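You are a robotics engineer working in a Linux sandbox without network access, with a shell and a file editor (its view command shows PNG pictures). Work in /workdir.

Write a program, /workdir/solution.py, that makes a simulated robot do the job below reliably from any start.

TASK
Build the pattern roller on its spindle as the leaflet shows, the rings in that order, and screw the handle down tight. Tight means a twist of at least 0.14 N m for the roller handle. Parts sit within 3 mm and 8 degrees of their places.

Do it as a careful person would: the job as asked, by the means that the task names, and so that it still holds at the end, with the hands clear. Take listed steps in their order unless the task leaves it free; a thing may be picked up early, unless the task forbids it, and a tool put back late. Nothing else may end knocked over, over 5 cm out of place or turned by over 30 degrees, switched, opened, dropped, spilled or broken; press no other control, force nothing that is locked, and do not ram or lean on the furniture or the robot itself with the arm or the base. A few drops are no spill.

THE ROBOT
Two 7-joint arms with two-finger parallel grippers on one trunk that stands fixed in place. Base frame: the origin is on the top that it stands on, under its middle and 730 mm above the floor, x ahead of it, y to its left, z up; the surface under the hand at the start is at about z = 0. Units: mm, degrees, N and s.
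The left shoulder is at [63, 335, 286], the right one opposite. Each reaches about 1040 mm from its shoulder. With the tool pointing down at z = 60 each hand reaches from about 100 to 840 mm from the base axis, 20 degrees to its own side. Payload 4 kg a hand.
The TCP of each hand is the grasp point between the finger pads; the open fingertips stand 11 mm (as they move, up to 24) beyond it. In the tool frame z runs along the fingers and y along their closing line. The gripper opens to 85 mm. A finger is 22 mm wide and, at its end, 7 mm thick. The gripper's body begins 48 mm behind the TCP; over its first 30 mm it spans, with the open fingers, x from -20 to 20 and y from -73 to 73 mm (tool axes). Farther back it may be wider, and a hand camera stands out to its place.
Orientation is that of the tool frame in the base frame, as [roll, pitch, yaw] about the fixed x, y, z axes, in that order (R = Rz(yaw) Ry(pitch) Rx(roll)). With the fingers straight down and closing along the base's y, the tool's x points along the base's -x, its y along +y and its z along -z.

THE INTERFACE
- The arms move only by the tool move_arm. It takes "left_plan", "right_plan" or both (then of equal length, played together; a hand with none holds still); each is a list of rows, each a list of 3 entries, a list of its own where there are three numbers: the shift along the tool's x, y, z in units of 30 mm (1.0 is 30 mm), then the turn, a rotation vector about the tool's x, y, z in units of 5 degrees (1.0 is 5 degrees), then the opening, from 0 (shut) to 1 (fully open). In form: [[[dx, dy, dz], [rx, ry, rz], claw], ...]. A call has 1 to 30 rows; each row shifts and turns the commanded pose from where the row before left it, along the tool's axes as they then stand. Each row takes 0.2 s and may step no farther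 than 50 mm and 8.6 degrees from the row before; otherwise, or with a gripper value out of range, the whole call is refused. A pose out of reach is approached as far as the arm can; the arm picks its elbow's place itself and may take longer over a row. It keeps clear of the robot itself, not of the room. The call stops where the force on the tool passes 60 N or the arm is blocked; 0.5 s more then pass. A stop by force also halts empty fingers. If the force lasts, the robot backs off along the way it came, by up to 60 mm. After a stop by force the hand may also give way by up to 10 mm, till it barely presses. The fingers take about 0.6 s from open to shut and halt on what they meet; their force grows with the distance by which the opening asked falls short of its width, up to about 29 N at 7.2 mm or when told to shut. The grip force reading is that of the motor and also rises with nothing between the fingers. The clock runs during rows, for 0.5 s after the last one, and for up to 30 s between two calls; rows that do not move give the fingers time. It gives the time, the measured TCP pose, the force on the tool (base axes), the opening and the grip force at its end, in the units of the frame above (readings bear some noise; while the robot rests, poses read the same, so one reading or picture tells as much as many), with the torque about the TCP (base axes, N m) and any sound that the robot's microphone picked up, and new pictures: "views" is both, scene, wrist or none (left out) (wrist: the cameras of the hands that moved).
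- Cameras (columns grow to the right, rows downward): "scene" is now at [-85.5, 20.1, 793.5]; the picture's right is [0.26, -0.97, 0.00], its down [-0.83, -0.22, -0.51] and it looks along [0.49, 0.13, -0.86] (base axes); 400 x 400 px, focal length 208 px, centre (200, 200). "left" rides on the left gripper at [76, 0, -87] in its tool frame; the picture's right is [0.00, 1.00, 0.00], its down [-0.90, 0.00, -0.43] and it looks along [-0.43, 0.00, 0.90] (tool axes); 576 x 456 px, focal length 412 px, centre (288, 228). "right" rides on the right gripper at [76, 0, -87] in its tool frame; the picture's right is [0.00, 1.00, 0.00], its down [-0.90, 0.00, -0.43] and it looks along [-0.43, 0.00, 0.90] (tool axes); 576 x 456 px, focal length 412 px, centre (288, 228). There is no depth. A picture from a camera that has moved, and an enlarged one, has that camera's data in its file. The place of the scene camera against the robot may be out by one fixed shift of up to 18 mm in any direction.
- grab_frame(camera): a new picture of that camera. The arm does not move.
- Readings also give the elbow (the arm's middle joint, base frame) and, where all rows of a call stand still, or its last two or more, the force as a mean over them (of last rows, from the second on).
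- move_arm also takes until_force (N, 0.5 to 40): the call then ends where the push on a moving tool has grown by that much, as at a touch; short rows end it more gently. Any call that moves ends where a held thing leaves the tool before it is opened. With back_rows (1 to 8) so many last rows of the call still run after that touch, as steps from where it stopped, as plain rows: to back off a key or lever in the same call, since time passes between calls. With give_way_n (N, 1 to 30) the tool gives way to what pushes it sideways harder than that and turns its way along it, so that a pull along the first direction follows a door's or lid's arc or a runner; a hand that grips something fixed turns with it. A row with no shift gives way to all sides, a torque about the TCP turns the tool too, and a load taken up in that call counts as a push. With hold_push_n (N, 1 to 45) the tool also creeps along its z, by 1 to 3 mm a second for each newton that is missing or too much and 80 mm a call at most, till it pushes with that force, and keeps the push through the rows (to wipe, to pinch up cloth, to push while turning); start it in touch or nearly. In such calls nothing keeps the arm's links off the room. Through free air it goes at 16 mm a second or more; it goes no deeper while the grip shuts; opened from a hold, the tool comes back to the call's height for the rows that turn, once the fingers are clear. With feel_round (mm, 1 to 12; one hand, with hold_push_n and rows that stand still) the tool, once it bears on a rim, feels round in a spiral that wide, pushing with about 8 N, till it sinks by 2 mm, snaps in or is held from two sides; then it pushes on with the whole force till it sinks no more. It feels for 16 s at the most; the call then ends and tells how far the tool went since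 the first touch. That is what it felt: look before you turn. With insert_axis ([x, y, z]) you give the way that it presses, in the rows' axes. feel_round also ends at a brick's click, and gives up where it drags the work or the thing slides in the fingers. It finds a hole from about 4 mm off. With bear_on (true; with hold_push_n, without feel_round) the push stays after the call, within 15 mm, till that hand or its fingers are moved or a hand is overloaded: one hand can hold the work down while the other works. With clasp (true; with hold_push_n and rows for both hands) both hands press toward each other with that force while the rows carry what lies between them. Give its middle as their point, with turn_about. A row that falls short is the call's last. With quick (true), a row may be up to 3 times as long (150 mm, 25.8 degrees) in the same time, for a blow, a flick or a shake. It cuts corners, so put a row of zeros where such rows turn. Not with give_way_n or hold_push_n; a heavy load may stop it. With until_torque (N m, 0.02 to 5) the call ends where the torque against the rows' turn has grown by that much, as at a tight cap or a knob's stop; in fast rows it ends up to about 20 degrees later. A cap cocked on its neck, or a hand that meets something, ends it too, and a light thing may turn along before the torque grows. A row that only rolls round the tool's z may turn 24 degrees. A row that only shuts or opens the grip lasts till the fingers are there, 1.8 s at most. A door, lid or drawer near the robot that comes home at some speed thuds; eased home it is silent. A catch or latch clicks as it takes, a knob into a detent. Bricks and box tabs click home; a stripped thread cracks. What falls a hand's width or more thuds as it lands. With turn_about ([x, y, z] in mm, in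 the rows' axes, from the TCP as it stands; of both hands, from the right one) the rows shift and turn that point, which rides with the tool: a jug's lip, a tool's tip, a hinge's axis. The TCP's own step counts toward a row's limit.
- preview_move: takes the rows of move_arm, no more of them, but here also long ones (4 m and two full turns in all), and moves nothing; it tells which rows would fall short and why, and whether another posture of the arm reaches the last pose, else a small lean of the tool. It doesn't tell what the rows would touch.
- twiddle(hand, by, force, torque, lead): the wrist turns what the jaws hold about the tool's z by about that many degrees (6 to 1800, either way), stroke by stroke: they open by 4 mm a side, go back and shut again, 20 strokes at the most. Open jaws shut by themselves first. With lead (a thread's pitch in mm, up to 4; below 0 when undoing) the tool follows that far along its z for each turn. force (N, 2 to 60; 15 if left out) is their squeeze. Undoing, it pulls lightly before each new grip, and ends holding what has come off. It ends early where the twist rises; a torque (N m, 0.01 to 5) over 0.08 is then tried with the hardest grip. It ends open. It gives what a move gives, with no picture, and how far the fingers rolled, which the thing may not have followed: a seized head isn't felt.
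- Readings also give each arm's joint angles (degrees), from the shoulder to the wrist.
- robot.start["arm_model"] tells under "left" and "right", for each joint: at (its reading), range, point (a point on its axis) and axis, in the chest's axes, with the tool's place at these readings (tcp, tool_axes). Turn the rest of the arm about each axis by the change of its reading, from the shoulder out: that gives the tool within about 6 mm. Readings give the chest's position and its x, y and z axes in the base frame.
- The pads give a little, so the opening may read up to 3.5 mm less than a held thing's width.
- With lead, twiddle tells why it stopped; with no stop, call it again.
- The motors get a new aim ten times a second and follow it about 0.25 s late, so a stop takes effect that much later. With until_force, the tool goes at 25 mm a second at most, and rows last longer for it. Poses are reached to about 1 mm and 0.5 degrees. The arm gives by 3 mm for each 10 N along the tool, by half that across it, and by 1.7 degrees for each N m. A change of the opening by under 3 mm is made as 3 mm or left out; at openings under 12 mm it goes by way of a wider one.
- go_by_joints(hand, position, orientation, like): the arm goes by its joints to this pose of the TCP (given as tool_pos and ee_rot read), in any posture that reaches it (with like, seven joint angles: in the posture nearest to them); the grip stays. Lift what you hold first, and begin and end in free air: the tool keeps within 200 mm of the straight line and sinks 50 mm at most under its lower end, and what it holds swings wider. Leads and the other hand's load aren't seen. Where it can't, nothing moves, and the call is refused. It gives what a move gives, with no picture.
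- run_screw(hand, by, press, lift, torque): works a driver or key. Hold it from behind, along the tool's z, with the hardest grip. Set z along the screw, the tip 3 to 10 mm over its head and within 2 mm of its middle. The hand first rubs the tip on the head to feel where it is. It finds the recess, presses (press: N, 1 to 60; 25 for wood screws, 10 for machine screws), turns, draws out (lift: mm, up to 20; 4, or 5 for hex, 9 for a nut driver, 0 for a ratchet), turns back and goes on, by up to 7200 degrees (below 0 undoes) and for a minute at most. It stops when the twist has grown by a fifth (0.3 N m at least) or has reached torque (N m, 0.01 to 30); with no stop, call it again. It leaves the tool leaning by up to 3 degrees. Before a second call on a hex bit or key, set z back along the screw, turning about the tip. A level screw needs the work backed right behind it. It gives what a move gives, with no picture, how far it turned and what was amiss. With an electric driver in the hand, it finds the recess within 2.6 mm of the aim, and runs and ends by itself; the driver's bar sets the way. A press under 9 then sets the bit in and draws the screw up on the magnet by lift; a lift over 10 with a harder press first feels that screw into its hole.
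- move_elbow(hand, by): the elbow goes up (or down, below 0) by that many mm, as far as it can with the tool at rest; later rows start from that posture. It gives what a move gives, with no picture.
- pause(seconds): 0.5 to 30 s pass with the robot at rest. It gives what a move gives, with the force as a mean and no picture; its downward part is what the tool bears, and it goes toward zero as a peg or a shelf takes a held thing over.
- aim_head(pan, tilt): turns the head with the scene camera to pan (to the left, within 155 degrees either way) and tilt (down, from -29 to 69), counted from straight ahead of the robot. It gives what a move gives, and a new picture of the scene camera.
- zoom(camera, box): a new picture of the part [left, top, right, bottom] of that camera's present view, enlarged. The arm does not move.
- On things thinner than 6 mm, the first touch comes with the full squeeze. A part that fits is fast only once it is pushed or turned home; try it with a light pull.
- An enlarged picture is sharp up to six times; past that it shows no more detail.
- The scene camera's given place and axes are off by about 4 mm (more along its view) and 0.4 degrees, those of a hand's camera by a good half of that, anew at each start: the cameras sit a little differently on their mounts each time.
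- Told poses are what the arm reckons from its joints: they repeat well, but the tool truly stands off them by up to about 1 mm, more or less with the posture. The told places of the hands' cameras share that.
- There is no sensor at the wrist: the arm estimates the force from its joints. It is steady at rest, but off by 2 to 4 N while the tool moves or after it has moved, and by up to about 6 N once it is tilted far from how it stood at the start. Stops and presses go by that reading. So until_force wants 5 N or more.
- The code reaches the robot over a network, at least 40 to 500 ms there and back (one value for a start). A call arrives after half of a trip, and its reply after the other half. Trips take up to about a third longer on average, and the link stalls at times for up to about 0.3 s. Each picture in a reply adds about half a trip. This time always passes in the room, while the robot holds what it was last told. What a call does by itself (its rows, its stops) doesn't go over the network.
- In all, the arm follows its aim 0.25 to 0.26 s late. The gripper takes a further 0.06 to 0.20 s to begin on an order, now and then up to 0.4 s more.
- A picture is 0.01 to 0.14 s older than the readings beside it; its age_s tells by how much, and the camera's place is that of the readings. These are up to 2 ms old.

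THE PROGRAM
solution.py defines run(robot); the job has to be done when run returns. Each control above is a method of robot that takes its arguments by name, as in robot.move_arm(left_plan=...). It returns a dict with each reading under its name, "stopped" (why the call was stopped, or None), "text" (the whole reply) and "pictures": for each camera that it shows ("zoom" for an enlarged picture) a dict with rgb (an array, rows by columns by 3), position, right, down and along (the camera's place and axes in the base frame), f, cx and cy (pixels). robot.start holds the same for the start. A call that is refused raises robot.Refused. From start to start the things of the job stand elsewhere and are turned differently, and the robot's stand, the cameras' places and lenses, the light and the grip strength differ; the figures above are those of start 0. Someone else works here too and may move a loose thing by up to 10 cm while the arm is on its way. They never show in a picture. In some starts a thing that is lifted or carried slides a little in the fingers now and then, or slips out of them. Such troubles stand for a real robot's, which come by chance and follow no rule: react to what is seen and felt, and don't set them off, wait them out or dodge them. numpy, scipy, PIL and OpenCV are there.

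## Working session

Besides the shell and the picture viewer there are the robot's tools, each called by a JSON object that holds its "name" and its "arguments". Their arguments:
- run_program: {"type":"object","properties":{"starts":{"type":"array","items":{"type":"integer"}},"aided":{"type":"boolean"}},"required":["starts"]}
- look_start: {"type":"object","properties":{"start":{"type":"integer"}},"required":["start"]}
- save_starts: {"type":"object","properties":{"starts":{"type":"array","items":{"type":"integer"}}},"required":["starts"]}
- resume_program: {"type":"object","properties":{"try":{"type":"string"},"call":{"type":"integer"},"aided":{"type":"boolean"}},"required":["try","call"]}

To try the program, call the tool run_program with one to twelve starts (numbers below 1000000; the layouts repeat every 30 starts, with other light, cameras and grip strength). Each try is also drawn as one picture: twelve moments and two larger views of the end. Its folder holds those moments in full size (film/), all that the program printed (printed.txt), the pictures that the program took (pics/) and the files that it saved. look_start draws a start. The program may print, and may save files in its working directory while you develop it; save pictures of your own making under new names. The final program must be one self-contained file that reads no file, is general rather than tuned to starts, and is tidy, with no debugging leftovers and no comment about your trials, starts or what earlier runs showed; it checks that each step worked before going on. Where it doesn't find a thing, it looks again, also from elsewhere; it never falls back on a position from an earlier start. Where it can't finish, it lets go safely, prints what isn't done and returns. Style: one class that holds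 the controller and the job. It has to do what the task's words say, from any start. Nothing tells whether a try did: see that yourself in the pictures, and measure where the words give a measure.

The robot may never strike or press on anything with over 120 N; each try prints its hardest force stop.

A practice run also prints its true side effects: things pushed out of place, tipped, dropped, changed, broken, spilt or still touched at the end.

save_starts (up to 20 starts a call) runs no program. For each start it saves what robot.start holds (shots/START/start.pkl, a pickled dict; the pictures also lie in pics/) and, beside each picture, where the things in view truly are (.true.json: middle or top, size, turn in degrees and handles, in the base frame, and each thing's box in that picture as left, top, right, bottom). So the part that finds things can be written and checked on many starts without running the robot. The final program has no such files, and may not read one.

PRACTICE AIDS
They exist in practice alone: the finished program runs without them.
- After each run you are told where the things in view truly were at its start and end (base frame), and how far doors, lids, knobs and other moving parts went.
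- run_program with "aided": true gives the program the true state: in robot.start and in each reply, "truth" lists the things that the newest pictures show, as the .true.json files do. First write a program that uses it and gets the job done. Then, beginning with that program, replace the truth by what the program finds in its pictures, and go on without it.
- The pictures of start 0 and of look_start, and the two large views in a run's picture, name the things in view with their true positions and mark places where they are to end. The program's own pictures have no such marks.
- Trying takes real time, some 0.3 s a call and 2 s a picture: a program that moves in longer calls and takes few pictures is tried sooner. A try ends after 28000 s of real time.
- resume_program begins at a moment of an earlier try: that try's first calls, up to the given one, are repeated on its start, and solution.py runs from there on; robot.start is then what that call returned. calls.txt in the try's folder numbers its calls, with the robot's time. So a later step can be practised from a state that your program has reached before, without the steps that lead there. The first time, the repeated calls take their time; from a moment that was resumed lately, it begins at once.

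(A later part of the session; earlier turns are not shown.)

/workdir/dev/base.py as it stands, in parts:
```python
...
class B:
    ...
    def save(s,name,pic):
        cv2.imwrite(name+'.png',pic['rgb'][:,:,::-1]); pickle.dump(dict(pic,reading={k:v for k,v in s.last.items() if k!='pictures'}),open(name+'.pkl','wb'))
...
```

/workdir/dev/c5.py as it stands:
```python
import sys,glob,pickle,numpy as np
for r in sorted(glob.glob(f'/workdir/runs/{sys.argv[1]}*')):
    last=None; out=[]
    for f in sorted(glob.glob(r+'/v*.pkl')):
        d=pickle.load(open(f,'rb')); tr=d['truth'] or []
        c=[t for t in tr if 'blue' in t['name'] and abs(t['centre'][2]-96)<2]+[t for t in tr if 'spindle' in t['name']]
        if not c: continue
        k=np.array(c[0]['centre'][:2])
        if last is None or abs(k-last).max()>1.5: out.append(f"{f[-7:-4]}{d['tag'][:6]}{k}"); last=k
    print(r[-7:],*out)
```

{"name": "run_program", "arguments": {"starts": [108,109,115,116,117,118,119,114,137,94,97,102], "aided": true}}

```text
start 108: the program ran to its end; ended at 1136 s after 559 calls; force stops 0; side effects: none; picture: runs/024_start108/film.png
truly, at the start (base frame, mm): blue guide ring middle [272.0, -124.0, 17.0], turned 152.0 degrees; leaf pattern ring middle [141.0, 110.0, 15.0], turned 1.0 degrees; daisy pattern ring middle [221.0, 32.0, 20.0], turned 26.0 degrees; wave pattern ring middle [200.0, 200.0, 20.0], turned 170.0 degrees; leaf pattern ring middle [314.0, -44.0, 20.0], turned 77.0 degrees; daisy pattern ring middle [322.0, 161.0, 20.0], turned 151.0 degrees; wave pattern ring middle [419.0, -23.0, 20.0], turned 92.0 degrees; blue guide ring middle [278.0, 394.0, 5.0], turned 120.0 degrees; brass collar middle [421.0, 126.0, 17.0], turned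 -49.0 degrees; roller handle middle [157.0, 51.0, 24.0], turned -158.0 degrees; green guide ring middle [383.0, -105.0, 17.0], turned -90.0 degrees; roller spindle middle [293.0, 75.0, 121.0], turned -90.0 degrees; green guide ring middle [383.0, 255.0, 17.0], turned -90.0 degrees; pattern roller ware board middle [293.0, 75.0, 34.0], turned -90.0 degrees; pattern roller leaflet middle [570.0, 366.0, 133.0], turned -91.0 degrees
truly, at the end (base frame, mm): blue guide ring middle [289.0, 76.0, 96.0], turned -89.0 degrees; leaf pattern ring middle [289.0, 76.0, 153.0], turned -89.0 degrees; daisy pattern ring middle [289.0, 76.0, 123.0], turned -90.0 degrees; wave pattern ring middle [289.0, 76.0, 183.0], turned -1.0 degrees; leaf pattern ring middle [290.0, 76.0, 108.0], turned 180.0 degrees; daisy pattern ring middle [289.0, 76.0, 168.0], turned 179.0 degrees; wave pattern ring middle [290.0, 76.0, 138.0], turned 179.0 degrees; blue guide ring middle [289.0, 76.0, 196.0], turned -1.0 degrees; brass collar middle [289.0, 76.0, 206.0], turned -129.0 degrees; roller handle middle [289.0, 76.0, 245.0], turned 36.0 degrees; black tray middle [188.0, -675.0, 15.0], turned -90.0 degrees; blue peg stamp middle [338.0, -715.0, 31.0], turned -90.0 degrees; stout former middle [378.0, -603.0, 21.0], turned -90.0 degrees; slim former middle [378.0, -646.0, 15.0], turned -90.0 degrees; green peg stamp middle [393.0, -715.0, 31.0], turned -90.0 degrees
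inject 3 rot
wave pattern ring: Number of samples, -2, must be non-negative.
inject 9 side
setting the handle on: it is not in the fingers
The roller is built and its handle is tight.

start 109: the program ran to its end; ended at 972 s after 565 calls; force stops 0; side effects: none; picture: runs/024_start109/film.png
truly, at the start (base frame, mm): blue guide ring middle [222.0, 110.0, 17.0], turned 169.0 degrees; leaf pattern ring middle [218.0, 315.0, 20.0], turned 33.0 degrees; daisy pattern ring middle [435.0, 131.0, 20.0], turned -134.0 degrees; wave pattern ring middle [217.0, 224.0, 20.0], turned -55.0 degrees; leaf pattern ring middle [197.0, 2.0, 17.0], turned -134.0 degrees; daisy pattern ring middle [319.0, 253.0, 20.0], turned -169.0 degrees; wave pattern ring middle [292.0, -75.0, 20.0], turned 60.0 degrees; blue guide ring middle [386.0, 420.0, 5.0], turned -134.0 degrees; brass collar middle [478.0, 28.0, 17.0], turned -38.0 degrees; roller handle middle [420.0, 55.0, 24.0], turned 13.0 degrees; green guide ring middle [433.0, 305.0, 17.0], turned -90.0 degrees; pattern roller leaflet middle [616.0, 419.0, 133.0], turned -89.0 degrees; roller spindle middle [343.0, 125.0, 121.0], turned -90.0 degrees; pattern roller ware board middle [343.0, 125.0, 34.0], turned -90.0 degrees; green guide ring middle [433.0, -55.0, 17.0], turned -90.0 degrees
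truly, at the end (base frame, mm): blue guide ring middle [343.0, 125.0, 96.0], turned 88.0 degrees; leaf pattern ring middle [343.0, 125.0, 153.0], turned 88.0 degrees; daisy pattern ring middle [343.0, 125.0, 123.0], turned 178.0 degrees; wave pattern ring middle [343.0, 125.0, 138.0], turned 179.0 degrees; leaf pattern ring middle [343.0, 125.0, 108.0], turned 88.0 degrees; daisy pattern ring middle [343.0, 125.0, 168.0], turned 87.0 degrees; wave pattern ring middle [343.0, 125.0, 183.0], turned 176.0 degrees; blue guide ring middle [343.0, 125.0, 196.0], turned -2.0 degrees; brass collar middle [343.0, 125.0, 206.0], turned -21.0 degrees; roller handle middle [343.0, 125.0, 245.0], turned 127.0 degrees; black tray middle [238.0, -625.0, 15.0], turned -90.0 degrees; blue peg stamp middle [388.0, -665.0, 31.0], turned -90.0 degrees; red peg stamp middle [388.0, -720.0, 31.0], turned -90.0 degrees
inject 3 side
wave pattern ring: it is not in the fingers
blue guide ring: it is not in the fingers
inject 9 over
setting the handle on: it is not in the fingers
The roller is built and its handle is tight.

start 115: the program ran to its end; ended at 1006 s after 604 calls; force stops 0; side effects: none; picture: runs/024_start115/film.png
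truly, at the start (base frame, mm): blue guide ring middle [199.0, -177.0, 16.0], turned 18.0 degrees; leaf pattern ring middle [306.0, 113.0, 20.0], turned 63.0 degrees; daisy pattern ring middle [224.0, -83.0, 20.0], turned 154.0 degrees; wave pattern ring middle [418.0, -1.0, 20.0], turned 91.0 degrees; leaf pattern ring middle [397.0, -72.0, 20.0], turned 33.0 degrees; daisy pattern ring middle [211.0, 11.0, 20.0], turned 177.0 degrees; wave pattern ring middle [347.0, -180.0, 20.0], turned -102.0 degrees; blue guide ring middle [347.0, 234.0, 17.0], turned 139.0 degrees; brass collar middle [418.0, 81.0, 17.0], turned 94.0 degrees; roller handle middle [289.0, -112.0, 24.0], turned -74.0 degrees; roller spindle middle [343.0, 25.0, 121.0], turned -90.0 degrees; green guide ring middle [433.0, 205.0, 17.0], turned -90.0 degrees; green guide ring middle [433.0, -155.0, 17.0], turned -90.0 degrees; pattern roller ware board middle [343.0, 25.0, 34.0], turned -90.0 degrees; pattern roller leaflet middle [620.0, 345.0, 133.0], turned -92.0 degrees
truly, at the end (base frame, mm): blue guide ring middle [343.0, 27.0, 196.0], turned 179.0 degrees; leaf pattern ring middle [343.0, 27.0, 108.0], turned -89.0 degrees; daisy pattern ring middle [343.0, 27.0, 123.0], turned -89.0 degrees; blue guide ring middle [343.0, 27.0, 96.0], turned 1.0 degrees; brass collar middle [343.0, 27.0, 206.0], turned 3.0 degrees; roller handle middle [343.0, 27.0, 245.0], turned 16.0 degrees; black tray middle [238.0, -725.0, 15.0], turned -90.0 degrees
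inject 2 rot
daisy pattern ring: Number of samples, -2, must be non-negative.
inject 4 lift
leaf pattern ring: it is not in the fingers
inject 6 lift
wave pattern ring: it is not in the fingers
inject ho side
setting the handle on: it is not in the fingers
The roller is built and its handle is tight.

start 116: the program ran to its end; ended at 970 s after 488 calls; force stops 0; side effects: pin leaf0 broken; picture: runs/024_start116/film.png
truly, at the start (base frame, mm): blue guide ring middle [209.0, -84.0, 17.0], turned -155.0 degrees; leaf pattern ring middle [271.0, 322.0, 20.0], turned -26.0 degrees; daisy pattern ring middle [241.0, 0.0, 20.0], turned 31.0 degrees; wave pattern ring middle [287.0, 192.0, 20.0], turned 2.0 degrees; leaf pattern ring middle [235.0, 104.0, 20.0], turned -60.0 degrees; daisy pattern ring middle [383.0, 59.0, 20.0], turned 16.0 degrees; wave pattern ring middle [480.0, 158.0, 20.0], turned -93.0 degrees; blue guide ring middle [343.0, 305.0, 17.0], turned -90.0 degrees; brass collar middle [318.0, -16.0, 17.0], turned -92.0 degrees; roller handle middle [442.0, 86.0, 24.0], turned -175.0 degrees; green guide ring middle [433.0, 305.0, 17.0], turned -90.0 degrees; pattern roller leaflet middle [626.0, 444.0, 133.0], turned -91.0 degrees; roller spindle middle [343.0, 125.0, 121.0], turned -90.0 degrees; green guide ring middle [433.0, -55.0, 17.0], turned -90.0 degrees; pattern roller ware board middle [343.0, 125.0, 34.0], turned -90.0 degrees
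truly, at the end (base frame, mm): blue guide ring middle [209.0, -84.0, 17.0], turned -155.0 degrees; leaf pattern ring middle [-9146.0, 21157.0, -60730.0], turned 155.0 degrees; daisy pattern ring middle [241.0, 0.0, 20.0], turned 31.0 degrees; wave pattern ring middle [343.0, 125.0, 139.0], turned -180.0 degrees; leaf pattern ring middle [343.0, 125.0, 109.0], turned 90.0 degrees; daisy pattern ring middle [343.0, 125.0, 124.0], turned 88.0 degrees; blue guide ring middle [343.0, 125.0, 96.0], turned -2.0 degrees; brass collar middle [318.0, -16.0, 17.0], turned -92.0 degrees; roller handle middle [442.0, 86.0, 24.0], turned -175.0 degrees; black tray middle [238.0, -625.0, 15.0], turned -90.0 degrees; blue peg stamp middle [388.0, -665.0, 31.0], turned -90.0 degrees; red peg stamp middle [388.0, -720.0, 31.0], turned -90.0 degrees
inject 0 rot
blue guide ring: Number of samples, -2, must be non-negative.
inject 3 rot
wave pattern ring: injected
inject 4 side
leaf pattern ring: it is not in the fingers
leaf pattern ring: it is nowhere in sight
leaf pattern ring: it is nowhere in sight
leaf pattern ring: it is nowhere in sight
leaf pattern ring: it is nowhere in sight
leaf pattern ring: it is nowhere in sight
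leaf pattern ring: it is nowhere in sight
Not done: leaf pattern ring, daisy pattern ring, wave pattern ring, blue guide ring, brass collar, setting the handle on, tightening the handle, seeing the handle seated

start 117: the program ran to its end; ended at 906 s after 582 calls; force stops 0; side effects: none; picture: runs/024_start117/film.png
truly, at the start (base frame, mm): blue guide ring middle [211.0, -71.0, 17.0], turned -49.0 degrees; leaf pattern ring middle [157.0, 276.0, 20.0], turned 11.0 degrees; daisy pattern ring middle [209.0, 36.0, 20.0], turned 71.0 degrees; wave pattern ring middle [379.0, 59.0, 20.0], turned -81.0 degrees; leaf pattern ring middle [224.0, 160.0, 20.0], turned -166.0 degrees; daisy pattern ring middle [317.0, 183.0, 20.0], turned -89.0 degrees; wave pattern ring middle [310.0, -154.0, 16.0], turned -157.0 degrees; blue guide ring middle [361.0, 334.0, 5.0], turned -165.0 degrees; brass collar middle [320.0, -25.0, 17.0], turned 130.0 degrees; roller handle middle [398.0, 169.0, 24.0], turned 130.0 degrees; roller spindle middle [293.0, 75.0, 121.0], turned -90.0 degrees; pattern roller leaflet middle [577.0, 263.0, 133.0], turned -89.0 degrees; green guide ring middle [383.0, 255.0, 17.0], turned -90.0 degrees; green guide ring middle [383.0, -105.0, 17.0], turned -90.0 degrees; pattern roller ware board middle [293.0, 75.0, 34.0], turned -90.0 degrees
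truly, at the end (base frame, mm): blue guide ring middle [293.0, 75.0, 96.0], turned 87.0 degrees; blue guide ring middle [293.0, 75.0, 196.0], turned 86.0 degrees; brass collar middle [293.0, 76.0, 206.0], turned 138.0 degrees; roller handle middle [293.0, 75.0, 245.0], turned 115.0 degrees; black tray middle [188.0, -675.0, 15.0], turned -90.0 degrees; blue peg stamp middle [338.0, -715.0, 31.0], turned -90.0 degrees; stout former middle [378.0, -603.0, 21.0], turned -90.0 degrees; red peg stamp middle [338.0, -770.0, 31.0], turned -90.0 degrees; slim former middle [378.0, -646.0, 15.0], turned -90.0 degrees; green peg stamp middle [393.0, -715.0, 31.0], turned -90.0 degrees
inject 1 lift
leaf pattern ring: it is not in the fingers
inject 2 lift
daisy pattern ring: it is not in the fingers
inject 6 lift
wave pattern ring: it is not in the fingers
inject 7 rot
blue guide ring: injected
inject ho side
setting the handle on: it is not in the fingers
The roller is built and its handle is tight.

start 118: the program ran to its end; ended at 1063 s after 578 calls; force stops 0; side effects: none; picture: runs/024_start118/film.png
truly, at the start (base frame, mm): blue guide ring middle [210.0, 65.0, 17.0], turned 31.0 degrees; leaf pattern ring middle [195.0, 164.0, 20.0], turned 91.0 degrees; daisy pattern ring middle [239.0, -31.0, 20.0], turned -38.0 degrees; wave pattern ring middle [401.0, 51.0, 20.0], turned 149.0 degrees; leaf pattern ring middle [319.0, -10.0, 20.0], turned 115.0 degrees; daisy pattern ring middle [240.0, 249.0, 20.0], turned 151.0 degrees; wave pattern ring middle [309.0, -135.0, 20.0], turned -25.0 degrees; blue guide ring middle [290.0, 387.0, 5.0], turned -32.0 degrees; brass collar middle [345.0, 155.0, 17.0], turned 126.0 degrees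; roller handle middle [159.0, -13.0, 24.0], turned -160.0 degrees; roller spindle middle [293.0, 75.0, 121.0], turned -90.0 degrees; green guide ring middle [383.0, 255.0, 17.0], turned -90.0 degrees; pattern roller leaflet middle [578.0, 326.0, 133.0], turned -90.0 degrees; green guide ring middle [383.0, -105.0, 17.0], turned -90.0 degrees; pattern roller ware board middle [293.0, 75.0, 34.0], turned -90.0 degrees
truly, at the end (base frame, mm): blue guide ring middle [293.0, 75.0, 96.0], turned -92.0 degrees; leaf pattern ring middle [293.0, 75.0, 153.0], turned -2.0 degrees; daisy pattern ring middle [293.0, 75.0, 123.0], turned 88.0 degrees; wave pattern ring middle [293.0, 75.0, 138.0], turned -92.0 degrees; leaf pattern ring middle [293.0, 75.0, 108.0], turned -92.0 degrees; daisy pattern ring middle [293.0, 75.0, 168.0], turned 86.0 degrees; wave pattern ring middle [293.0, 75.0, 183.0], turned 86.0 degrees; blue guide ring middle [293.0, 75.0, 196.0], turned -94.0 degrees; brass collar middle [292.0, 75.0, 206.0], turned -5.0 degrees; roller handle middle [293.0, 75.0, 245.0], turned 131.0 degrees; black tray middle [188.0, -675.0, 15.0], turned -90.0 degrees; blue peg stamp middle [338.0, -715.0, 31.0], turned -90.0 degrees; stout former middle [378.0, -603.0, 21.0], turned -90.0 degrees; red peg stamp middle [338.0, -770.0, 31.0], turned -90.0 degrees; slim former middle [378.0, -646.0, 15.0], turned -90.0 degrees; green peg stamp middle [393.0, -715.0, 31.0], turned -90.0 degrees
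daisy pattern ring: it is not in the fingers
inject 7 lift
blue guide ring: it is not in the fingers
brass collar: the left arm stopped: stopped in row 2 (left hand): the held thing left the tool; the commanded pose is now the measured one
inject ho side
setting the handle on: it is not in the fingers
inject 9 side
setting the handle on: it is not in the fingers
The roller is built and its handle is tight.

start 119: the program ran to its end; ended at 915 s after 497 calls; force stops 0; side effects: none; picture: runs/024_start119/film.png
truly, at the start (base frame, mm): blue guide ring middle [267.0, -150.0, 16.0], turned 58.0 degrees; leaf pattern ring middle [167.0, 225.0, 20.0], turned -62.0 degrees; daisy pattern ring middle [377.0, 95.0, 20.0], turned 153.0 degrees; wave pattern ring middle [143.0, 42.0, 16.0], turned 84.0 degrees; leaf pattern ring middle [293.0, -22.0, 20.0], turned -90.0 degrees; daisy pattern ring middle [224.0, -60.0, 20.0], turned 14.0 degrees; wave pattern ring middle [210.0, 45.0, 20.0], turned -86.0 degrees; blue guide ring middle [363.0, 348.0, 5.0], turned 175.0 degrees; brass collar middle [270.0, 211.0, 17.0], turned -31.0 degrees; roller handle middle [402.0, 3.0, 24.0], turned -106.0 degrees; green guide ring middle [383.0, 255.0, 17.0], turned -90.0 degrees; roller spindle middle [293.0, 75.0, 121.0], turned -90.0 degrees; pattern roller leaflet middle [562.0, 377.0, 133.0], turned -92.0 degrees; green guide ring middle [383.0, -105.0, 17.0], turned -90.0 degrees; pattern roller ware board middle [293.0, 75.0, 34.0], turned -90.0 degrees
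truly, at the end (base frame, mm): blue guide ring middle [294.0, 75.0, 96.0], turned 180.0 degrees; leaf pattern ring middle [294.0, 75.0, 108.0], turned 180.0 degrees; daisy pattern ring middle [294.0, 74.0, 123.0], turned 89.0 degrees; wave pattern ring middle [294.0, 74.0, 183.0], turned -1.0 degrees; leaf pattern ring middle [293.0, 74.0, 153.0], turned 89.0 degrees; daisy pattern ring middle [294.0, 74.0, 168.0], turned 89.0 degrees; wave pattern ring middle [294.0, 74.0, 138.0], turned 1.0 degrees; blue guide ring middle [294.0, 74.0, 196.0], turned 88.0 degrees; brass collar middle [294.0, 74.0, 206.0], turned -42.0 degrees; roller handle middle [294.0, 75.0, 245.0], turned -164.0 degrees; black tray middle [188.0, -675.0, 15.0], turned -90.0 degrees; blue peg stamp middle [338.0, -715.0, 31.0], turned -90.0 degrees; stout former middle [378.0, -603.0, 21.0], turned -90.0 degrees; red peg stamp middle [338.0, -770.0, 31.0], turned -90.0 degrees; slim former middle [378.0, -646.0, 15.0], turned -90.0 degrees; green peg stamp middle [393.0, -715.0, 31.0], turned -90.0 degrees
leaf pattern ring: it is not in the fingers
inject 1 side
leaf pattern ring: it is not in the fingers
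inject 6 over
wave pattern ring: it is not in the fingers
The roller is built and its handle is tight.

start 114: the program ran to its end; ended at 1032 s after 643 calls; force stops 0; side effects: none; picture: runs/024_start114/film.png
truly, at the start (base frame, mm): blue guide ring middle [235.0, 44.0, 17.0], turned 74.0 degrees; leaf pattern ring middle [205.0, 212.0, 20.0], turned 36.0 degrees; daisy pattern ring middle [426.0, -69.0, 20.0], turned -43.0 degrees; wave pattern ring middle [339.0, -39.0, 20.0], turned -166.0 degrees; leaf pattern ring middle [326.0, 110.0, 20.0], turned 48.0 degrees; daisy pattern ring middle [422.0, 14.0, 20.0], turned 33.0 degrees; wave pattern ring middle [362.0, -202.0, 17.0], turned -139.0 degrees; blue guide ring middle [355.0, 330.0, 5.0], turned 0.0 degrees; brass collar middle [492.0, 50.0, 13.0], turned -175.0 degrees; roller handle middle [267.0, -166.0, 24.0], turned 171.0 degrees; roller spindle middle [343.0, 25.0, 121.0], turned -90.0 degrees; green guide ring middle [433.0, 205.0, 17.0], turned -90.0 degrees; pattern roller leaflet middle [621.0, 339.0, 133.0], turned -92.0 degrees; green guide ring middle [433.0, -155.0, 17.0], turned -90.0 degrees; pattern roller ware board middle [343.0, 25.0, 34.0], turned -90.0 degrees
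truly, at the end (base frame, mm): blue guide ring middle [343.0, 25.0, 96.0], turned -1.0 degrees; leaf pattern ring middle [344.0, 25.0, 153.0], turned 89.0 degrees; daisy pattern ring middle [343.0, 26.0, 168.0], turned 88.0 degrees; wave pattern ring middle [343.0, 25.0, 138.0], turned -91.0 degrees; leaf pattern ring middle [343.0, 26.0, 108.0], turned 0.0 degrees; daisy pattern ring middle [343.0, 25.0, 123.0], turned 89.0 degrees; wave pattern ring middle [343.0, 26.0, 183.0], turned -3.0 degrees; blue guide ring middle [343.0, 26.0, 196.0], turned 176.0 degrees; brass collar middle [343.0, 26.0, 206.0], turned -40.0 degrees; roller handle middle [344.0, 26.0, 245.0], turned -76.0 degrees; black tray middle [238.0, -725.0, 15.0], turned -90.0 degrees
blue guide ring: it sits askew in the fingers
inject 0 rot
blue guide ring: injected
inject 4 side
leaf pattern ring: it is not in the fingers
inject 5 over
daisy pattern ring: it is not in the fingers
inject 6 lift
wave pattern ring: it is not in the fingers
inject 7 rot
blue guide ring: injected
inject 8 side
brass collar: it is not in the fingers
The roller is built and its handle is tight.

start 137: the program ran to its end; ended at 760 s after 453 calls; force stops 0; side effects: none; picture: runs/024_start137/film.png
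truly, at the start (base frame, mm): blue guide ring middle [218.0, -69.0, 17.0], turned -117.0 degrees; leaf pattern ring middle [478.0, 86.0, 20.0], turned -128.0 degrees; daisy pattern ring middle [285.0, 48.0, 20.0], turned -5.0 degrees; wave pattern ring middle [258.0, 331.0, 20.0], turned 131.0 degrees; leaf pattern ring middle [204.0, 149.0, 20.0], turned -147.0 degrees; daisy pattern ring middle [279.0, 225.0, 20.0], turned 24.0 degrees; wave pattern ring middle [358.0, -89.0, 20.0], turned -127.0 degrees; blue guide ring middle [343.0, 305.0, 17.0], turned -90.0 degrees; brass collar middle [407.0, 192.0, 17.0], turned -44.0 degrees; roller handle middle [480.0, 204.0, 24.0], turned -14.0 degrees; green guide ring middle [433.0, -55.0, 17.0], turned -90.0 degrees; roller spindle middle [343.0, 125.0, 121.0], turned -90.0 degrees; pattern roller leaflet middle [628.0, 395.0, 133.0], turned -90.0 degrees; green guide ring middle [433.0, 305.0, 17.0], turned -90.0 degrees; pattern roller ware board middle [343.0, 125.0, 34.0], turned -90.0 degrees
truly, at the end (base frame, mm): blue guide ring middle [343.0, 125.0, 196.0], turned -4.0 degrees; leaf pattern ring middle [343.0, 125.0, 153.0], turned 178.0 degrees; daisy pattern ring middle [343.0, 126.0, 123.0], turned -91.0 degrees; wave pattern ring middle [343.0, 125.0, 183.0], turned 86.0 degrees; leaf pattern ring middle [343.0, 125.0, 108.0], turned 179.0 degrees; daisy pattern ring middle [343.0, 125.0, 168.0], turned -3.0 degrees; wave pattern ring middle [343.0, 125.0, 138.0], turned -2.0 degrees; blue guide ring middle [343.0, 125.0, 96.0], turned 178.0 degrees; brass collar middle [343.0, 125.0, 206.0], turned -130.0 degrees; roller handle middle [343.0, 125.0, 245.0], turned -72.0 degrees; black tray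 middle [238.0, -625.0, 15.0], turned -90.0 degrees; blue peg stamp middle [388.0, -665.0, 31.0], turned -90.0 degrees; red peg stamp middle [388.0, -720.0, 31.0], turned -90.0 degrees
inject 8 over
brass collar: it is not in the fingers
The roller is built and its handle is tight.

start 94: the program ran to its end; ended at 1543 s after 788 calls; force stops 1, the hardest at 63 N; side effects: none; picture: runs/024_start94/film.png
truly, at the start (base frame, mm): blue guide ring middle [303.0, -163.0, 17.0], turned 93.0 degrees; leaf pattern ring middle [314.0, 197.0, 20.0], turned -84.0 degrees; daisy pattern ring middle [227.0, -24.0, 20.0], turned 61.0 degrees; wave pattern ring middle [423.0, 56.0, 20.0], turned 158.0 degrees; leaf pattern ring middle [339.0, -87.0, 20.0], turned 20.0 degrees; daisy pattern ring middle [343.0, 122.0, 20.0], turned -90.0 degrees; wave pattern ring middle [283.0, 89.0, 20.0], turned -94.0 degrees; blue guide ring middle [393.0, 316.0, 5.0], turned 34.0 degrees; brass collar middle [433.0, 122.0, 17.0], turned -90.0 degrees; roller handle middle [466.0, -41.0, 24.0], turned 135.0 degrees; roller spindle middle [343.0, 25.0, 121.0], turned -90.0 degrees; green guide ring middle [433.0, 205.0, 17.0], turned -90.0 degrees; pattern roller ware board middle [343.0, 25.0, 34.0], turned -90.0 degrees; pattern roller leaflet middle [608.0, 378.0, 133.0], turned -92.0 degrees; green guide ring middle [433.0, -155.0, 17.0], turned -90.0 degrees
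truly, at the end (base frame, mm): blue guide ring middle [343.0, 25.0, 96.0], turned -178.0 degrees; leaf pattern ring middle [343.0, 25.0, 153.0], turned 179.0 degrees; leaf pattern ring middle [343.0, 25.0, 108.0], turned -180.0 degrees; daisy pattern ring middle [343.0, 25.0, 123.0], turned -90.0 degrees; wave pattern ring middle [343.0, 25.0, 138.0], turned -180.0 degrees; blue guide ring middle [343.0, 25.0, 195.0], turned 90.0 degrees; roller handle middle [341.0, 39.0, 251.0], turned -49.0 degrees; black tray middle [238.0, -725.0, 15.0], turned -90.0 degrees
daisy pattern ring: it is not in the fingers
inject 7 side
blue guide ring: it is not in the fingers
brass collar: the left arm stopped: stopped in row 2 (left hand): the held thing left the tool; the commanded pose is now the measured one
inject 8 over
brass collar: it is not in the fingers
brass collar: the left arm stopped: stopped in row 1 (left hand): the held thing left the tool; the commanded pose is now the measured one
inject 9 over
setting the handle on: it is not in the fingers
setting the handle on: it is nowhere in sight
setting the handle on: it is nowhere in sight
setting the handle on: it is nowhere in sight
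setting the handle on: it is nowhere in sight
setting the handle on: it is nowhere in sight
setting the handle on: it is nowhere in sight
Not done: setting the handle on, tightening the handle, seeing the handle seated

start 97: the program ran to its end; ended at 956 s after 515 calls; force stops 0; side effects: none; picture: runs/024_start97/film.png
truly, at the start (base frame, mm): blue guide ring middle [200.0, -145.0, 16.0], turned -128.0 degrees; leaf pattern ring middle [270.0, 109.0, 20.0], turned -94.0 degrees; daisy pattern ring middle [453.0, -68.0, 20.0], turned 152.0 degrees; wave pattern ring middle [215.0, 43.0, 20.0], turned -167.0 degrees; leaf pattern ring middle [325.0, -54.0, 20.0], turned -124.0 degrees; daisy pattern ring middle [454.0, 17.0, 20.0], turned 138.0 degrees; wave pattern ring middle [332.0, -174.0, 20.0], turned 176.0 degrees; blue guide ring middle [413.0, 279.0, 5.0], turned 6.0 degrees; brass collar middle [373.0, 129.0, 17.0], turned 61.0 degrees; roller handle middle [272.0, 23.0, 24.0], turned -51.0 degrees; roller spindle middle [343.0, 25.0, 121.0], turned -90.0 degrees; green guide ring middle [433.0, -155.0, 17.0], turned -90.0 degrees; pattern roller ware board middle [343.0, 25.0, 34.0], turned -90.0 degrees; green guide ring middle [433.0, 205.0, 17.0], turned -90.0 degrees; pattern roller leaflet middle [614.0, 238.0, 133.0], turned -90.0 degrees
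truly, at the end (base frame, mm): blue guide ring middle [343.0, 25.0, 96.0], turned 180.0 degrees; leaf pattern ring middle [344.0, 24.0, 153.0], turned 179.0 degrees; daisy pattern ring middle [343.0, 24.0, 168.0], turned 179.0 degrees; wave pattern ring middle [344.0, 24.0, 138.0], turned -2.0 degrees; leaf pattern ring middle [344.0, 24.0, 108.0], turned -91.0 degrees; daisy pattern ring middle [344.0, 24.0, 123.0], turned 88.0 degrees; wave pattern ring middle [343.0, 24.0, 183.0], turned 179.0 degrees; blue guide ring middle [344.0, 24.0, 196.0], turned 178.0 degrees; brass collar middle [344.0, 24.0, 206.0], turned -82.0 degrees; roller handle middle [343.0, 24.0, 245.0], turned -169.0 degrees; black tray middle [238.0, -725.0, 15.0], turned -90.0 degrees
inject 0 rot
blue guide ring: injected
daisy pattern ring: the fingers met something on the way
The roller is built and its handle is tight.

start 102: the program ran to its end; ended at 753 s after 465 calls; force stops 0; side effects: none; picture: runs/024_start102/film.png
truly, at the start (base frame, mm): blue guide ring middle [198.0, -232.0, 15.0], turned -5.0 degrees; leaf pattern ring middle [241.0, 184.0, 20.0], turned -1.0 degrees; daisy pattern ring middle [321.0, -252.0, 17.0], turned -45.0 degrees; wave pattern ring middle [424.0, 78.0, 20.0], turned -138.0 degrees; leaf pattern ring middle [424.0, -43.0, 20.0], turned 107.0 degrees; daisy pattern ring middle [250.0, 68.0, 20.0], turned 7.0 degrees; wave pattern ring middle [326.0, -147.0, 20.0], turned 38.0 degrees; blue guide ring middle [347.0, 274.0, 5.0], turned 71.0 degrees; brass collar middle [268.0, -11.0, 17.0], turned 163.0 degrees; roller handle middle [425.0, 18.0, 24.0], turned 113.0 degrees; roller spindle middle [343.0, -25.0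, 121.0], turned -90.0 degrees; green guide ring middle [433.0, -205.0, 17.0], turned -90.0 degrees; pattern roller leaflet middle [604.0, 242.0, 133.0], turned -91.0 degrees; green guide ring middle [433.0, 155.0, 17.0], turned -90.0 degrees; pattern roller ware board middle [343.0, -25.0, 34.0], turned -90.0 degrees
truly, at the end (base frame, mm): blue guide ring middle [343.0, -25.0, 96.0], turned -2.0 degrees; leaf pattern ring middle [343.0, -25.0, 153.0], turned -89.0 degrees; daisy pattern ring middle [343.0, -25.0, 168.0], turned 90.0 degrees; wave pattern ring middle [343.0, -25.0, 183.0], turned 0.0 degrees; leaf pattern ring middle [343.0, -25.0, 108.0], turned 88.0 degrees; daisy pattern ring middle [343.0, -25.0, 123.0], turned 90.0 degrees; wave pattern ring middle [343.0, -25.0, 138.0], turned 90.0 degrees; blue guide ring middle [343.0, -25.0, 196.0], turned -88.0 degrees; brass collar middle [401.0, -30.0, 17.0], turned -7.0 degrees; roller handle middle [425.0, 18.0, 24.0], turned 113.0 degrees; black tray middle [238.0, -775.0, 15.0], turned -90.0 degrees
leaf pattern ring: it is not in the fingers
inject 6 rot
wave pattern ring: Number of samples, -2, must be non-negative.
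inject 7 rot
blue guide ring: injected
inject 8 side
brass collar: it is not in the fingers
brass collar: there is no room to grip it
brass collar: there is no room to grip it
brass collar: there is no room to grip it
brass collar: there is no room to grip it
brass collar: there is no room to grip it
brass collar: there is no room to grip it
Not done: brass collar, setting the handle on, tightening the handle, seeing the handle seated
```

```bash
cd /workdir/runs; echo == 116; grep -A8 'inject 4' 024_start116/log.txt | cut -c1-190; echo == 94; grep -A22 'inject 9' 024_start94/log.txt | cut -c1-190; grep -B3 -A3 '60 N\|force' 024_start94/log.txt | grep -B3 -A3 -v 'push on\|until' | cut -c1-190 | head -0; grep 'note' 024_start94/log.txt | cut -c1-170
```

```text
== 116
 433.0 $$$$ inject 4 side
 437.4   fit in_hand [58] 0.76 [307.82  95.08 282.69] lean 0.6 truth leaf p d=[-0.18 -0.92 -1.31] tilt 1 yaw -118.0
 437.4 in_hand [ -0.34  -0.    18.27 175.54  10.61 156.8 ]
 439.8 note {'heard': 'thud'}
 439.8 grip 56.0 tq 0.13 err [ 0.09 -0.54 -0.08] z 300.9 F [-0.3, 3.3, -0.1] gap 56.3
 441.4 note {'heard': 'crash'}
 443.0 grip 34.0 tq 0.13 err [ 0.09 -0.54 -0.18] z 300.8 F [-0.2, 3.4, -0.2] gap 34.4
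 443.0   fit track_spindle [59] 0.70 [343.67 124.72   0.  ] lean 0.1 
 443.0 plan_threading [ 340.67  126.08   25.48 -179.86  -11.43  -25.23] 152
== 94
 766.0 $$$$ inject 9 over
 774.7   fit in_hand [118] 0.77 [373.06   6.38 313.35] lean 0.9 truth roller d=[-0.94 -0.62  0.35] tilt 1 yaw -30.0
 774.7 in_hand [  -1.     -0.76   35.65 -179.96   -0.86    0.25]
 774.7   fit track_spindle [119] 0.75 [342.22  25.26   0.  ] lean 0.1 
 774.7 plan_threading [342.23  26.11  69.67 179.97  -0.95 150.04] 214
 779.7 grip 34 tq -0.05 err [-0.13  0.43 -0.37] z 314.3 F [-0.5, -0.2, 2.7] gap 33.6
 782.6 grip 12 tq -0.1 err [-0.13  0.43 -0.37] z 314.3 F [-0.6, -0.4, 2.8] gap 11.5
 788.3 align miss [0.57 4.19 7.33] [-4.95  1.09 -0.71] [-3.7, 15.0, 58.6]
 789.4 note {'stopped': 'stopped in row 2 (right hand): the force on the tool passed its limit at 63 N (the reading'}
 789.4 lower 22.3 True [342.7  31.2 308.6] err [0. 0. 0.] z 308.6 F [-2.1, 3.1, 6.0] gap 12.0
 789.4 !! holding RuntimeError('it is not in the fingers') right
 792.9 grip 32.4 tq 0.0 err [0.8 1.1 0.3] z 308.9 F [-1.7, 0.8, 0.7] gap 32.4
 794.1 free right
 803.4   fit locate [122, 123] 0.20 [447.59  71.95  14.62] lean 89.4 
 803.4   fit locate [122, 123] 0.23 [447.64  72.33  16.16] lean 89.0 
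 803.4   fit locate [122, 123] 0.20 [449.73  47.27  46.83] lean 89.8 
 803.4   fit locate [122, 123] 0.20 [449.73  47.64  46.79] lean 89.8 
 803.4 inspect right roller handle [435.86  58.48] None
 843.3   fit locate [127, 128] 0.46 [440.51 215.38  36.55] lean 2.9 
 843.3   fit locate [127, 128] 0.46 [440.24 215.4   31.98] lean 2.9 truth green  d=[ 7.24 10.4  14.98] tilt 0 yaw -90.0
 843.3   colour 0.00
 843.3   colour 0.00
 843.3   fit locate [127, 128] 0.37 [443.78 214.75  61.21] lean 2.4 
 489.2 note {'heard': 'thud'}
 579.2 note {'stopped': 'stopped in row 2 (left hand): the held thing left the tool; the commanded pose is now the '}
 580.0 note {'stopped': 'stopped in row 1 (left hand): the held thing left the tool; the commanded pose is now the '}
 620.6 note {'heard': 'thud'}
 658.0 note {'stopped': 'stopped in row 1 (left hand): the held thing left the tool; the commanded pose is now the '}
 789.4 note {'stopped': 'stopped in row 2 (right hand): the force on the tool passed its limit at 63 N (the reading'}
```

```bash
cd /workdir/runs; echo == 97; grep -B6 -A12 'met something' 024_start97/log.txt | cut -c1-190; echo == 114;  grep -B6 -A10 'askew' 024_start114/log.txt | cut -c1-190; cd ../dev; python3 c5.py '024*'
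```

```text
== 97
 246.9   colour 0.87
 246.9   colour 0.84
 246.9 inspect left daisy pattern ring [455.29  17.49] (array([453.97,  16.41,  19.51,   0.01,   0.02,   0.  ]), 'lean 0.0', 'truth daisy  d=[-0.03 -0.59 -0.49] tilt 0 yaw 138.0')
 246.9 plan_grasp daisy pattern ring left [ 453.97   16.4    35.07 -179.99    0.01   10.  ] 46.0 60.0 part in tool [  0.     0.    15.56 180.     0.    10.  ] room [ 4.19 13.53]
 255.3   fit grasp [35] 0.68 [454.27  16.44  19.6   -0.39   0.51  -0.  ] shift [0.3  0.04 0.1 ] 
 259.0 note {'stopped': 'stopped in row 7 (left hand): the force on the tool changed by as much as was asked; the c'}
 259.0 !! guarded RuntimeError('the fingers met something on the way') left [ 454.27   16.44   35.17 -179.99    0.01   10.  ]
 261.8 grip 80.4 tq -0.05 err [ 0.   0.  -0.1] z 45.3 F [-0.7, 0.2, 0.4] gap 80.4
 264.9 free left
 271.7   fit locate [38, 39] 0.64 [433.77  69.43  20.37] lean 2.2 truth daisy  d=[-0.23 -0.57  0.37] tilt 0 yaw 140.0
 271.7   fit locate [38, 39] 0.64 [433.77  69.44  20.39] lean 2.1 truth daisy  d=[-0.23 -0.56  0.39] tilt 0 yaw 140.0
 271.7   colour 0.85
 271.7   colour 0.84
 271.7 inspect left daisy pattern ring [432.3  69.6] (array([433.72,  69.58,  19.51,   0.  ,   0.02,  -0.  ]), 'lean 0.0', 'truth daisy  d=[-0.28 -0.42 -0.49] tilt 0 yaw 140.0')
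 271.7 plan_grasp daisy pattern ring left [ 433.73   69.58   35.07 -179.99    0.02   40.  ] 46.0 60.0 part in tool [  0.     0.    15.56 180.     0.    40.  ] room [ 4.19 15.8 ]
 281.4   fit grasp [40] 0.68 [433.75  69.77  19.69  -0.65   0.48  -0.  ] shift [0.03 0.18 0.18] 
 284.9 guarded err [-0.55 -0.07 -0.55] z 34.7 F [1.2, 0.7, 0.7] gap 60.4
 286.5 grip 34.0 tq -0.09 err [-0.45 -0.17 -0.15] z 35.1 F [1.3, 0.5, 1.4] gap 45.6
 295.7   fit in_hand [41] 0.55 [320.68  50.15 285.75] lean 0.8 truth daisy  d=[-0.32  0.15 -1.25] tilt 1 yaw 51.0
== 114
  81.9   colour 0.91
  81.9 inspect right blue guide ring [234.4   42.75] (array([234.86,  44.1 ,  17.02,  -0.03,  -0.02,   0.  ]), 'lean 0.0', 'truth blue g d=[-0.14  0.1   0.02] tilt 0 yaw 74.0')
  81.9 plan_grasp blue guide ring right [ 234.86   44.11   32.83 -179.97    0.02 -170.  ] 58.0 72.0 part in tool [   0.     -0.     15.82 -180.      0.   -170.  ] room [ 5.17 32.52]
  90.8   fit grasp [16] 0.79 [234.54  44.14  16.96   0.03  -0.04   0.  ] shift [-0.33  0.04 -0.06] 
  93.9 guarded err [-0.23  2.05  3.22] z 36.0 F [-0.4, 0.5, 8.3] gap 73.3
  95.3 grip 46.0 tq 0.22 err [0.37 1.55 1.92] z 34.7 F [-0.4, 1.5, 5.5] gap 48.8
  95.3 !! holding RuntimeError('it sits askew in the fingers') right
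 106.5 grip 72.0 tq 0.22 err [ 0.06  0.05 -0.03] z 35.3 F [-0.1, 0.2, 0.9] gap 72.3
 109.2 set_down [ 305.3  204.5  309.1 -179.9    0.2  179.8]
 109.2 free right
 112.9   fit on_spindle [18] 0.18 [342.83  25.3  113.91] lean 0.6 truth roller d=[-0.17  0.3  -7.09] tilt 0 yaw -90.0
 112.9   colour 0.00
 118.3   fit locate [20, 21] 0.72 [257.34  70.19  17.42] lean 2.1 truth blue g d=[0.34 0.19 0.42] tilt 0 yaw 69.0
 118.3   fit locate [20, 21] 0.72 [257.34  70.18  17.4 ] lean 2.1 truth blue g d=[0.34 0.18 0.4 ] tilt 0 yaw 69.0
 118.3   colour 0.90
 118.3   colour 0.90
 118.3 inspect right blue guide ring [258.09  71.28] (array([257.33,  70.27,  17.01,   0.  ,  -0.02,  -0.  ]), 'lean 0.0', 'truth blue g d=[0.33 0.27 0.01] tilt 0 yaw 69.0')
tart102 005calibr[343. -25.]
tart108 005calibr[293.  75.] 097draw[289.  75.]
tart109 005calibr[343. 125.]
tart114 005calibr[343.  25.]
tart115 005calibr[343.  25.] 125track_[343.  27.]
tart116 005calibr[343. 125.]
tart117 005calibr[293.  75.]
tart118 005calibr[293.  75.]
tart119 005calibr[293.  75.]
tart137 005calibr[343. 125.]
start94 005calibr[343.  25.]
start97 005calibr[343.  25.]
```

```bash
cd /workdir/runs; echo == 108; grep -B8 -A14 'inject 9' 024_start108/log.txt | cut -c1-170; echo == 115; awk '/#### step 11/{f=1} f' 024_start115/log.txt | grep -E 'twist|roll|pull|fit|grip 12' | cut -c1-150 | tail -32
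```

```text
== 108
 677.2   fit grasp [87] 0.75 [157.28  51.12  24.27 -32.5   89.29  19.28] shift [-0.54 -0.39  0.26] 
 681.3 guarded err [ 0.32 -0.13 -0.4 ] z 37.2 F [0.2, 0.9, 0.0] gap 38.3
 682.8 grip 12.0 tq 0.14 err [ 0.32 -0.23 -0.1 ] z 37.5 F [0.4, 0.8, 0.2] gap 24.1
 697.6   fit in_hand [88] 0.80 [399.44   0.01 359.26] lean 44.9 truth roller d=[0.44 0.01 0.26] tilt 45 yaw 90.0
 697.6 in_hand [   0.1    -0.02   13.75  139.85  -89.3  -139.89]
 703.1 guarded err [ 0.29  0.55 -0.17] z 385.7 F [1.1, -0.9, -1.4] gap 44.7
 704.8 grip 12 tq 0.06 err [0.09 0.25 0.03] z 385.9 F [0.8, 0.6, -1.2] gap 24.1
 706.3 grip 50 tq -0.06 err [-0.29  0.33 -0.44] z 368.8 F [0.3, -1.1, -1.2] gap 49.9
 712.2 $$$$ inject 9 side
 721.7   fit in_hand [90] 0.78 [324.71  62.4  313.62] lean 0.4 truth roller d=[-0.29 -0.6   0.62] tilt 0 yaw -21.0
 721.7 in_hand [ 0.06 -0.6  37.08 -0.09  0.43 -0.2 ]
 724.4 note {'heard': 'thud, thud'}
 724.4 grip 34 tq -0.03 err [ 0.32  0.21 -0.36] z 351.1 F [0.5, 0.6, 0.4] gap 33.9
 727.6 grip 12 tq -0.03 err [ 0.32  0.21 -0.46] z 351.0 F [0.4, 0.6, 0.4] gap 11.9
 727.6   fit track_spindle [91] 0.71 [292.97  74.56   0.01] lean 0.0 
 727.6 plan_threading [ 292.98   75.24   71.08 -179.95    0.45  159.49] 214
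 729.6 !! holding RuntimeError('it is not in the fingers') right
 732.8 grip 31.9 tq 0.03 err [ 0.12  0.06 -0.58] z 325.5 F [2.9, -0.6, 0.5] gap 31.9
 734.1 free right
 751.9   fit locate [94, 95] 0.74 [463.   140.86  14.07] lean 89.7 truth roller d=[-0.    0.86  2.07] tilt 90 yaw 30.0
 751.9   fit locate [94, 95] 0.75 [462.98 140.87  13.97] lean 89.5 truth roller d=[-0.02  0.87  1.97] tilt 90 yaw 30.0
 751.9 inspect left roller handle [462.9  136.61] (array([462.73, 140.97,  12.66, -76.39,  88.06,  43.4 ]), 'lean 89.5', 'truth roller d=[-0.27  0.97  0.66] tilt 90 yaw 3
 751.9 plan_grasp roller handle left [449.88 161.48  41.93 177.56  39.52 118.23] 24.0 38.0 part in tool [ -0.     0.    37.98 180.   -50.     0.  ] room [4.61 5.44]
== 115
 833.2   fit track_spindle [123] 0.64 [344.47  23.98  -0.  ] lean 0.2 
 833.2   fit on_spindle [124] 0.76 [343.77  24.26 250.77] lean 1.1 truth roller d=[ 0.77 -0.74  0.77] tilt 0 yaw -149.0
 850.0 grip 12 tq -0.15 err [ 0.3   0.63 -0.69] z 278.6 F [0.6, -1.9, -0.4] gap 23.9
 855.0 twist 90.7 tq -0.19 False yaw -149.2 err [ 0.27  1.19 -1.19] z 278.1 F [-1.5, -0.1, -1.3] gap 23.9
 865.7 grip 12 tq -0.07 err [ 0.4   1.02 -0.55] z 278.7 F [0.9, -3.5, -1.6] gap 23.9
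 870.9 twist 121.0 tq -0.11 False yaw -149.6 err [ 0.67  1.38 -1.16] z 278.1 F [0.6, 0.2, -0.3] gap 23.9
 877.9 grip 12 tq -0.29 err [ 0.81  0.96 -0.32] z 279.0 F [0.1, -2.3, -1.1] gap 23.9
 887.6 twist 121.0 tq -0.18 False yaw -148.9 err [ 0.79  1.02 -0.73] z 278.6 F [-0.4, -0.3, -0.1] gap 23.9
 899.1 grip 12 tq -0.12 err [ 1.17  0.95 -0.79] z 278.0 F [0.2, -0.1, -0.8] gap 23.9
 904.8 twist 122.1 tq -0.12 False yaw -149.3 err [ 0.45  1.01 -1.19] z 277.6 F [-0.2, 0.7, -1.8] gap 23.9
 914.4 grip 12 tq -0.2 err [0.85 1.36 0.07] z 279.6 F [-1.3, -1.8, -0.8] gap 23.9
 919.8 twist 123.7 tq -0.06 False yaw -149.1 err [ 1.13  1.82 -0.63] z 278.9 F [-1.3, -1.2, -1.1] gap 23.9
 927.6 grip 12 tq -0.22 err [ 1.    1.76 -0.51] z 279.0 F [-2.3, -2.0, 0.9] gap 23.9
 933.8 twist 123.9 tq -0.17 False yaw -149.0 err [ 0.67  1.92 -1.21] z 278.3 F [-2.2, -0.1, -1.2] gap 23.9
 944.6 grip 12 tq -0.11 err [0.98 1.07 0.06] z 278.8 F [-1.2, -1.6, 0.6] gap 23.9
 949.6 twist 124.4 tq -0.11 False yaw -149.1 err [ 0.95  0.83 -0.74] z 278.0 F [-1.5, 1.4, 0.2] gap 23.9
 960.5 grip 12 tq -0.2 err [ 0.92  0.74 -0.1 ] z 279.4 F [1.0, -2.7, -1.3] gap 23.9
 965.5 twist 124.4 tq -0.21 False yaw -149.2 err [ 1.   0.7 -0.8] z 278.7 F [-1.6, 0.9, 0.4] gap 23.9
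 972.5 grip 12 tq -0.07 err [ 0.83  0.08 -0.27] z 278.5 F [-0.3, -0.4, 0.1] gap 23.9
 977.5 twist 123.3 tq 0.08 False yaw -148.6 err [ 0.21  0.34 -0.97] z 277.8 F [-0.4, 2.5, 0.0] gap 23.9
 985.5 grip 12 tq -0.01 err [ 0.08  0.3  -0.56] z 278.6 F [0.0, -1.5, 0.6] gap 23.9
 986.6 twist -16.6 tq -0.44 True yaw 21.6 err [0. 0. 0.] z 278.5 F [0.2, -0.9, 0.1] gap 23.9
 987.8 roll tq -0.17 yaw 20.3
 989.0 roll tq -0.12 yaw 18.1
 990.1 roll tq 0.01 yaw 16.6
 991.3 roll tq 0.37 yaw 14.9
 992.5 roll tq 0.47 yaw 13.1
 992.5 pull_tight True idle -0.14500000000000002
 999.1   fit track_spindle [125] 0.63 [344.39  25.91  -0.  ] lean 0.2 
 999.1   fit on_spindle [126] 0.84 [343.96  26.2  245.37] lean 0.6 truth roller d=[ 0.96 -0.8   0.37] tilt 0 yaw 16.0
```

```bash
cd /workdir; python3 -c "
from PIL import Image
a=Image.open('runs/024_start94/film.png'); b=Image.open('runs/024_start102/film.png')
o=Image.new('RGB',(1280,800)); o.paste(a.crop((0,600,1280,1000)),(0,0)); o.paste(b.crop((0,600,1280,1000)),(0,400)); o.save('pics/tmp.png')"; cd dev; cat sh2.py; ls ../runs/024_start94/v12[0-3].jpg; cp ../runs/024_start94/v120.jpg ../pics/t2.jpg
```

```text
import sys,cv2,numpy as np,glob
ims=[]
for a in sys.argv[2:]:
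    s,n=a.split(':'); f=glob.glob(f'/workdir/runs/{sys.argv[1]}_start{s}/v{int(n):03d}.jpg')[0]; i=cv2.imread(f); cv2.putText(i,s,(5,50),0,.7,(0,255,255),2); ims.append(i)
w=440 if len(ims)>4 else 560; cols=min(len(ims),3 if len(ims)>4 else 2)
ims=[cv2.resize(i,(w,int(w*456/576)),interpolation=cv2.INTER_AREA) for i in ims]
while len(ims)%cols: ims.append(0*ims[0])
cv2.imwrite('/workdir/pics/tmp.png',np.vstack([np.hstack(ims[i:i+cols]) for i in range(0,len(ims),cols)]))
../runs/024_start94/v120.jpg
../runs/024_start94/v121.jpg
../runs/024_start94/v122.jpg
../runs/024_start94/v123.jpg
```

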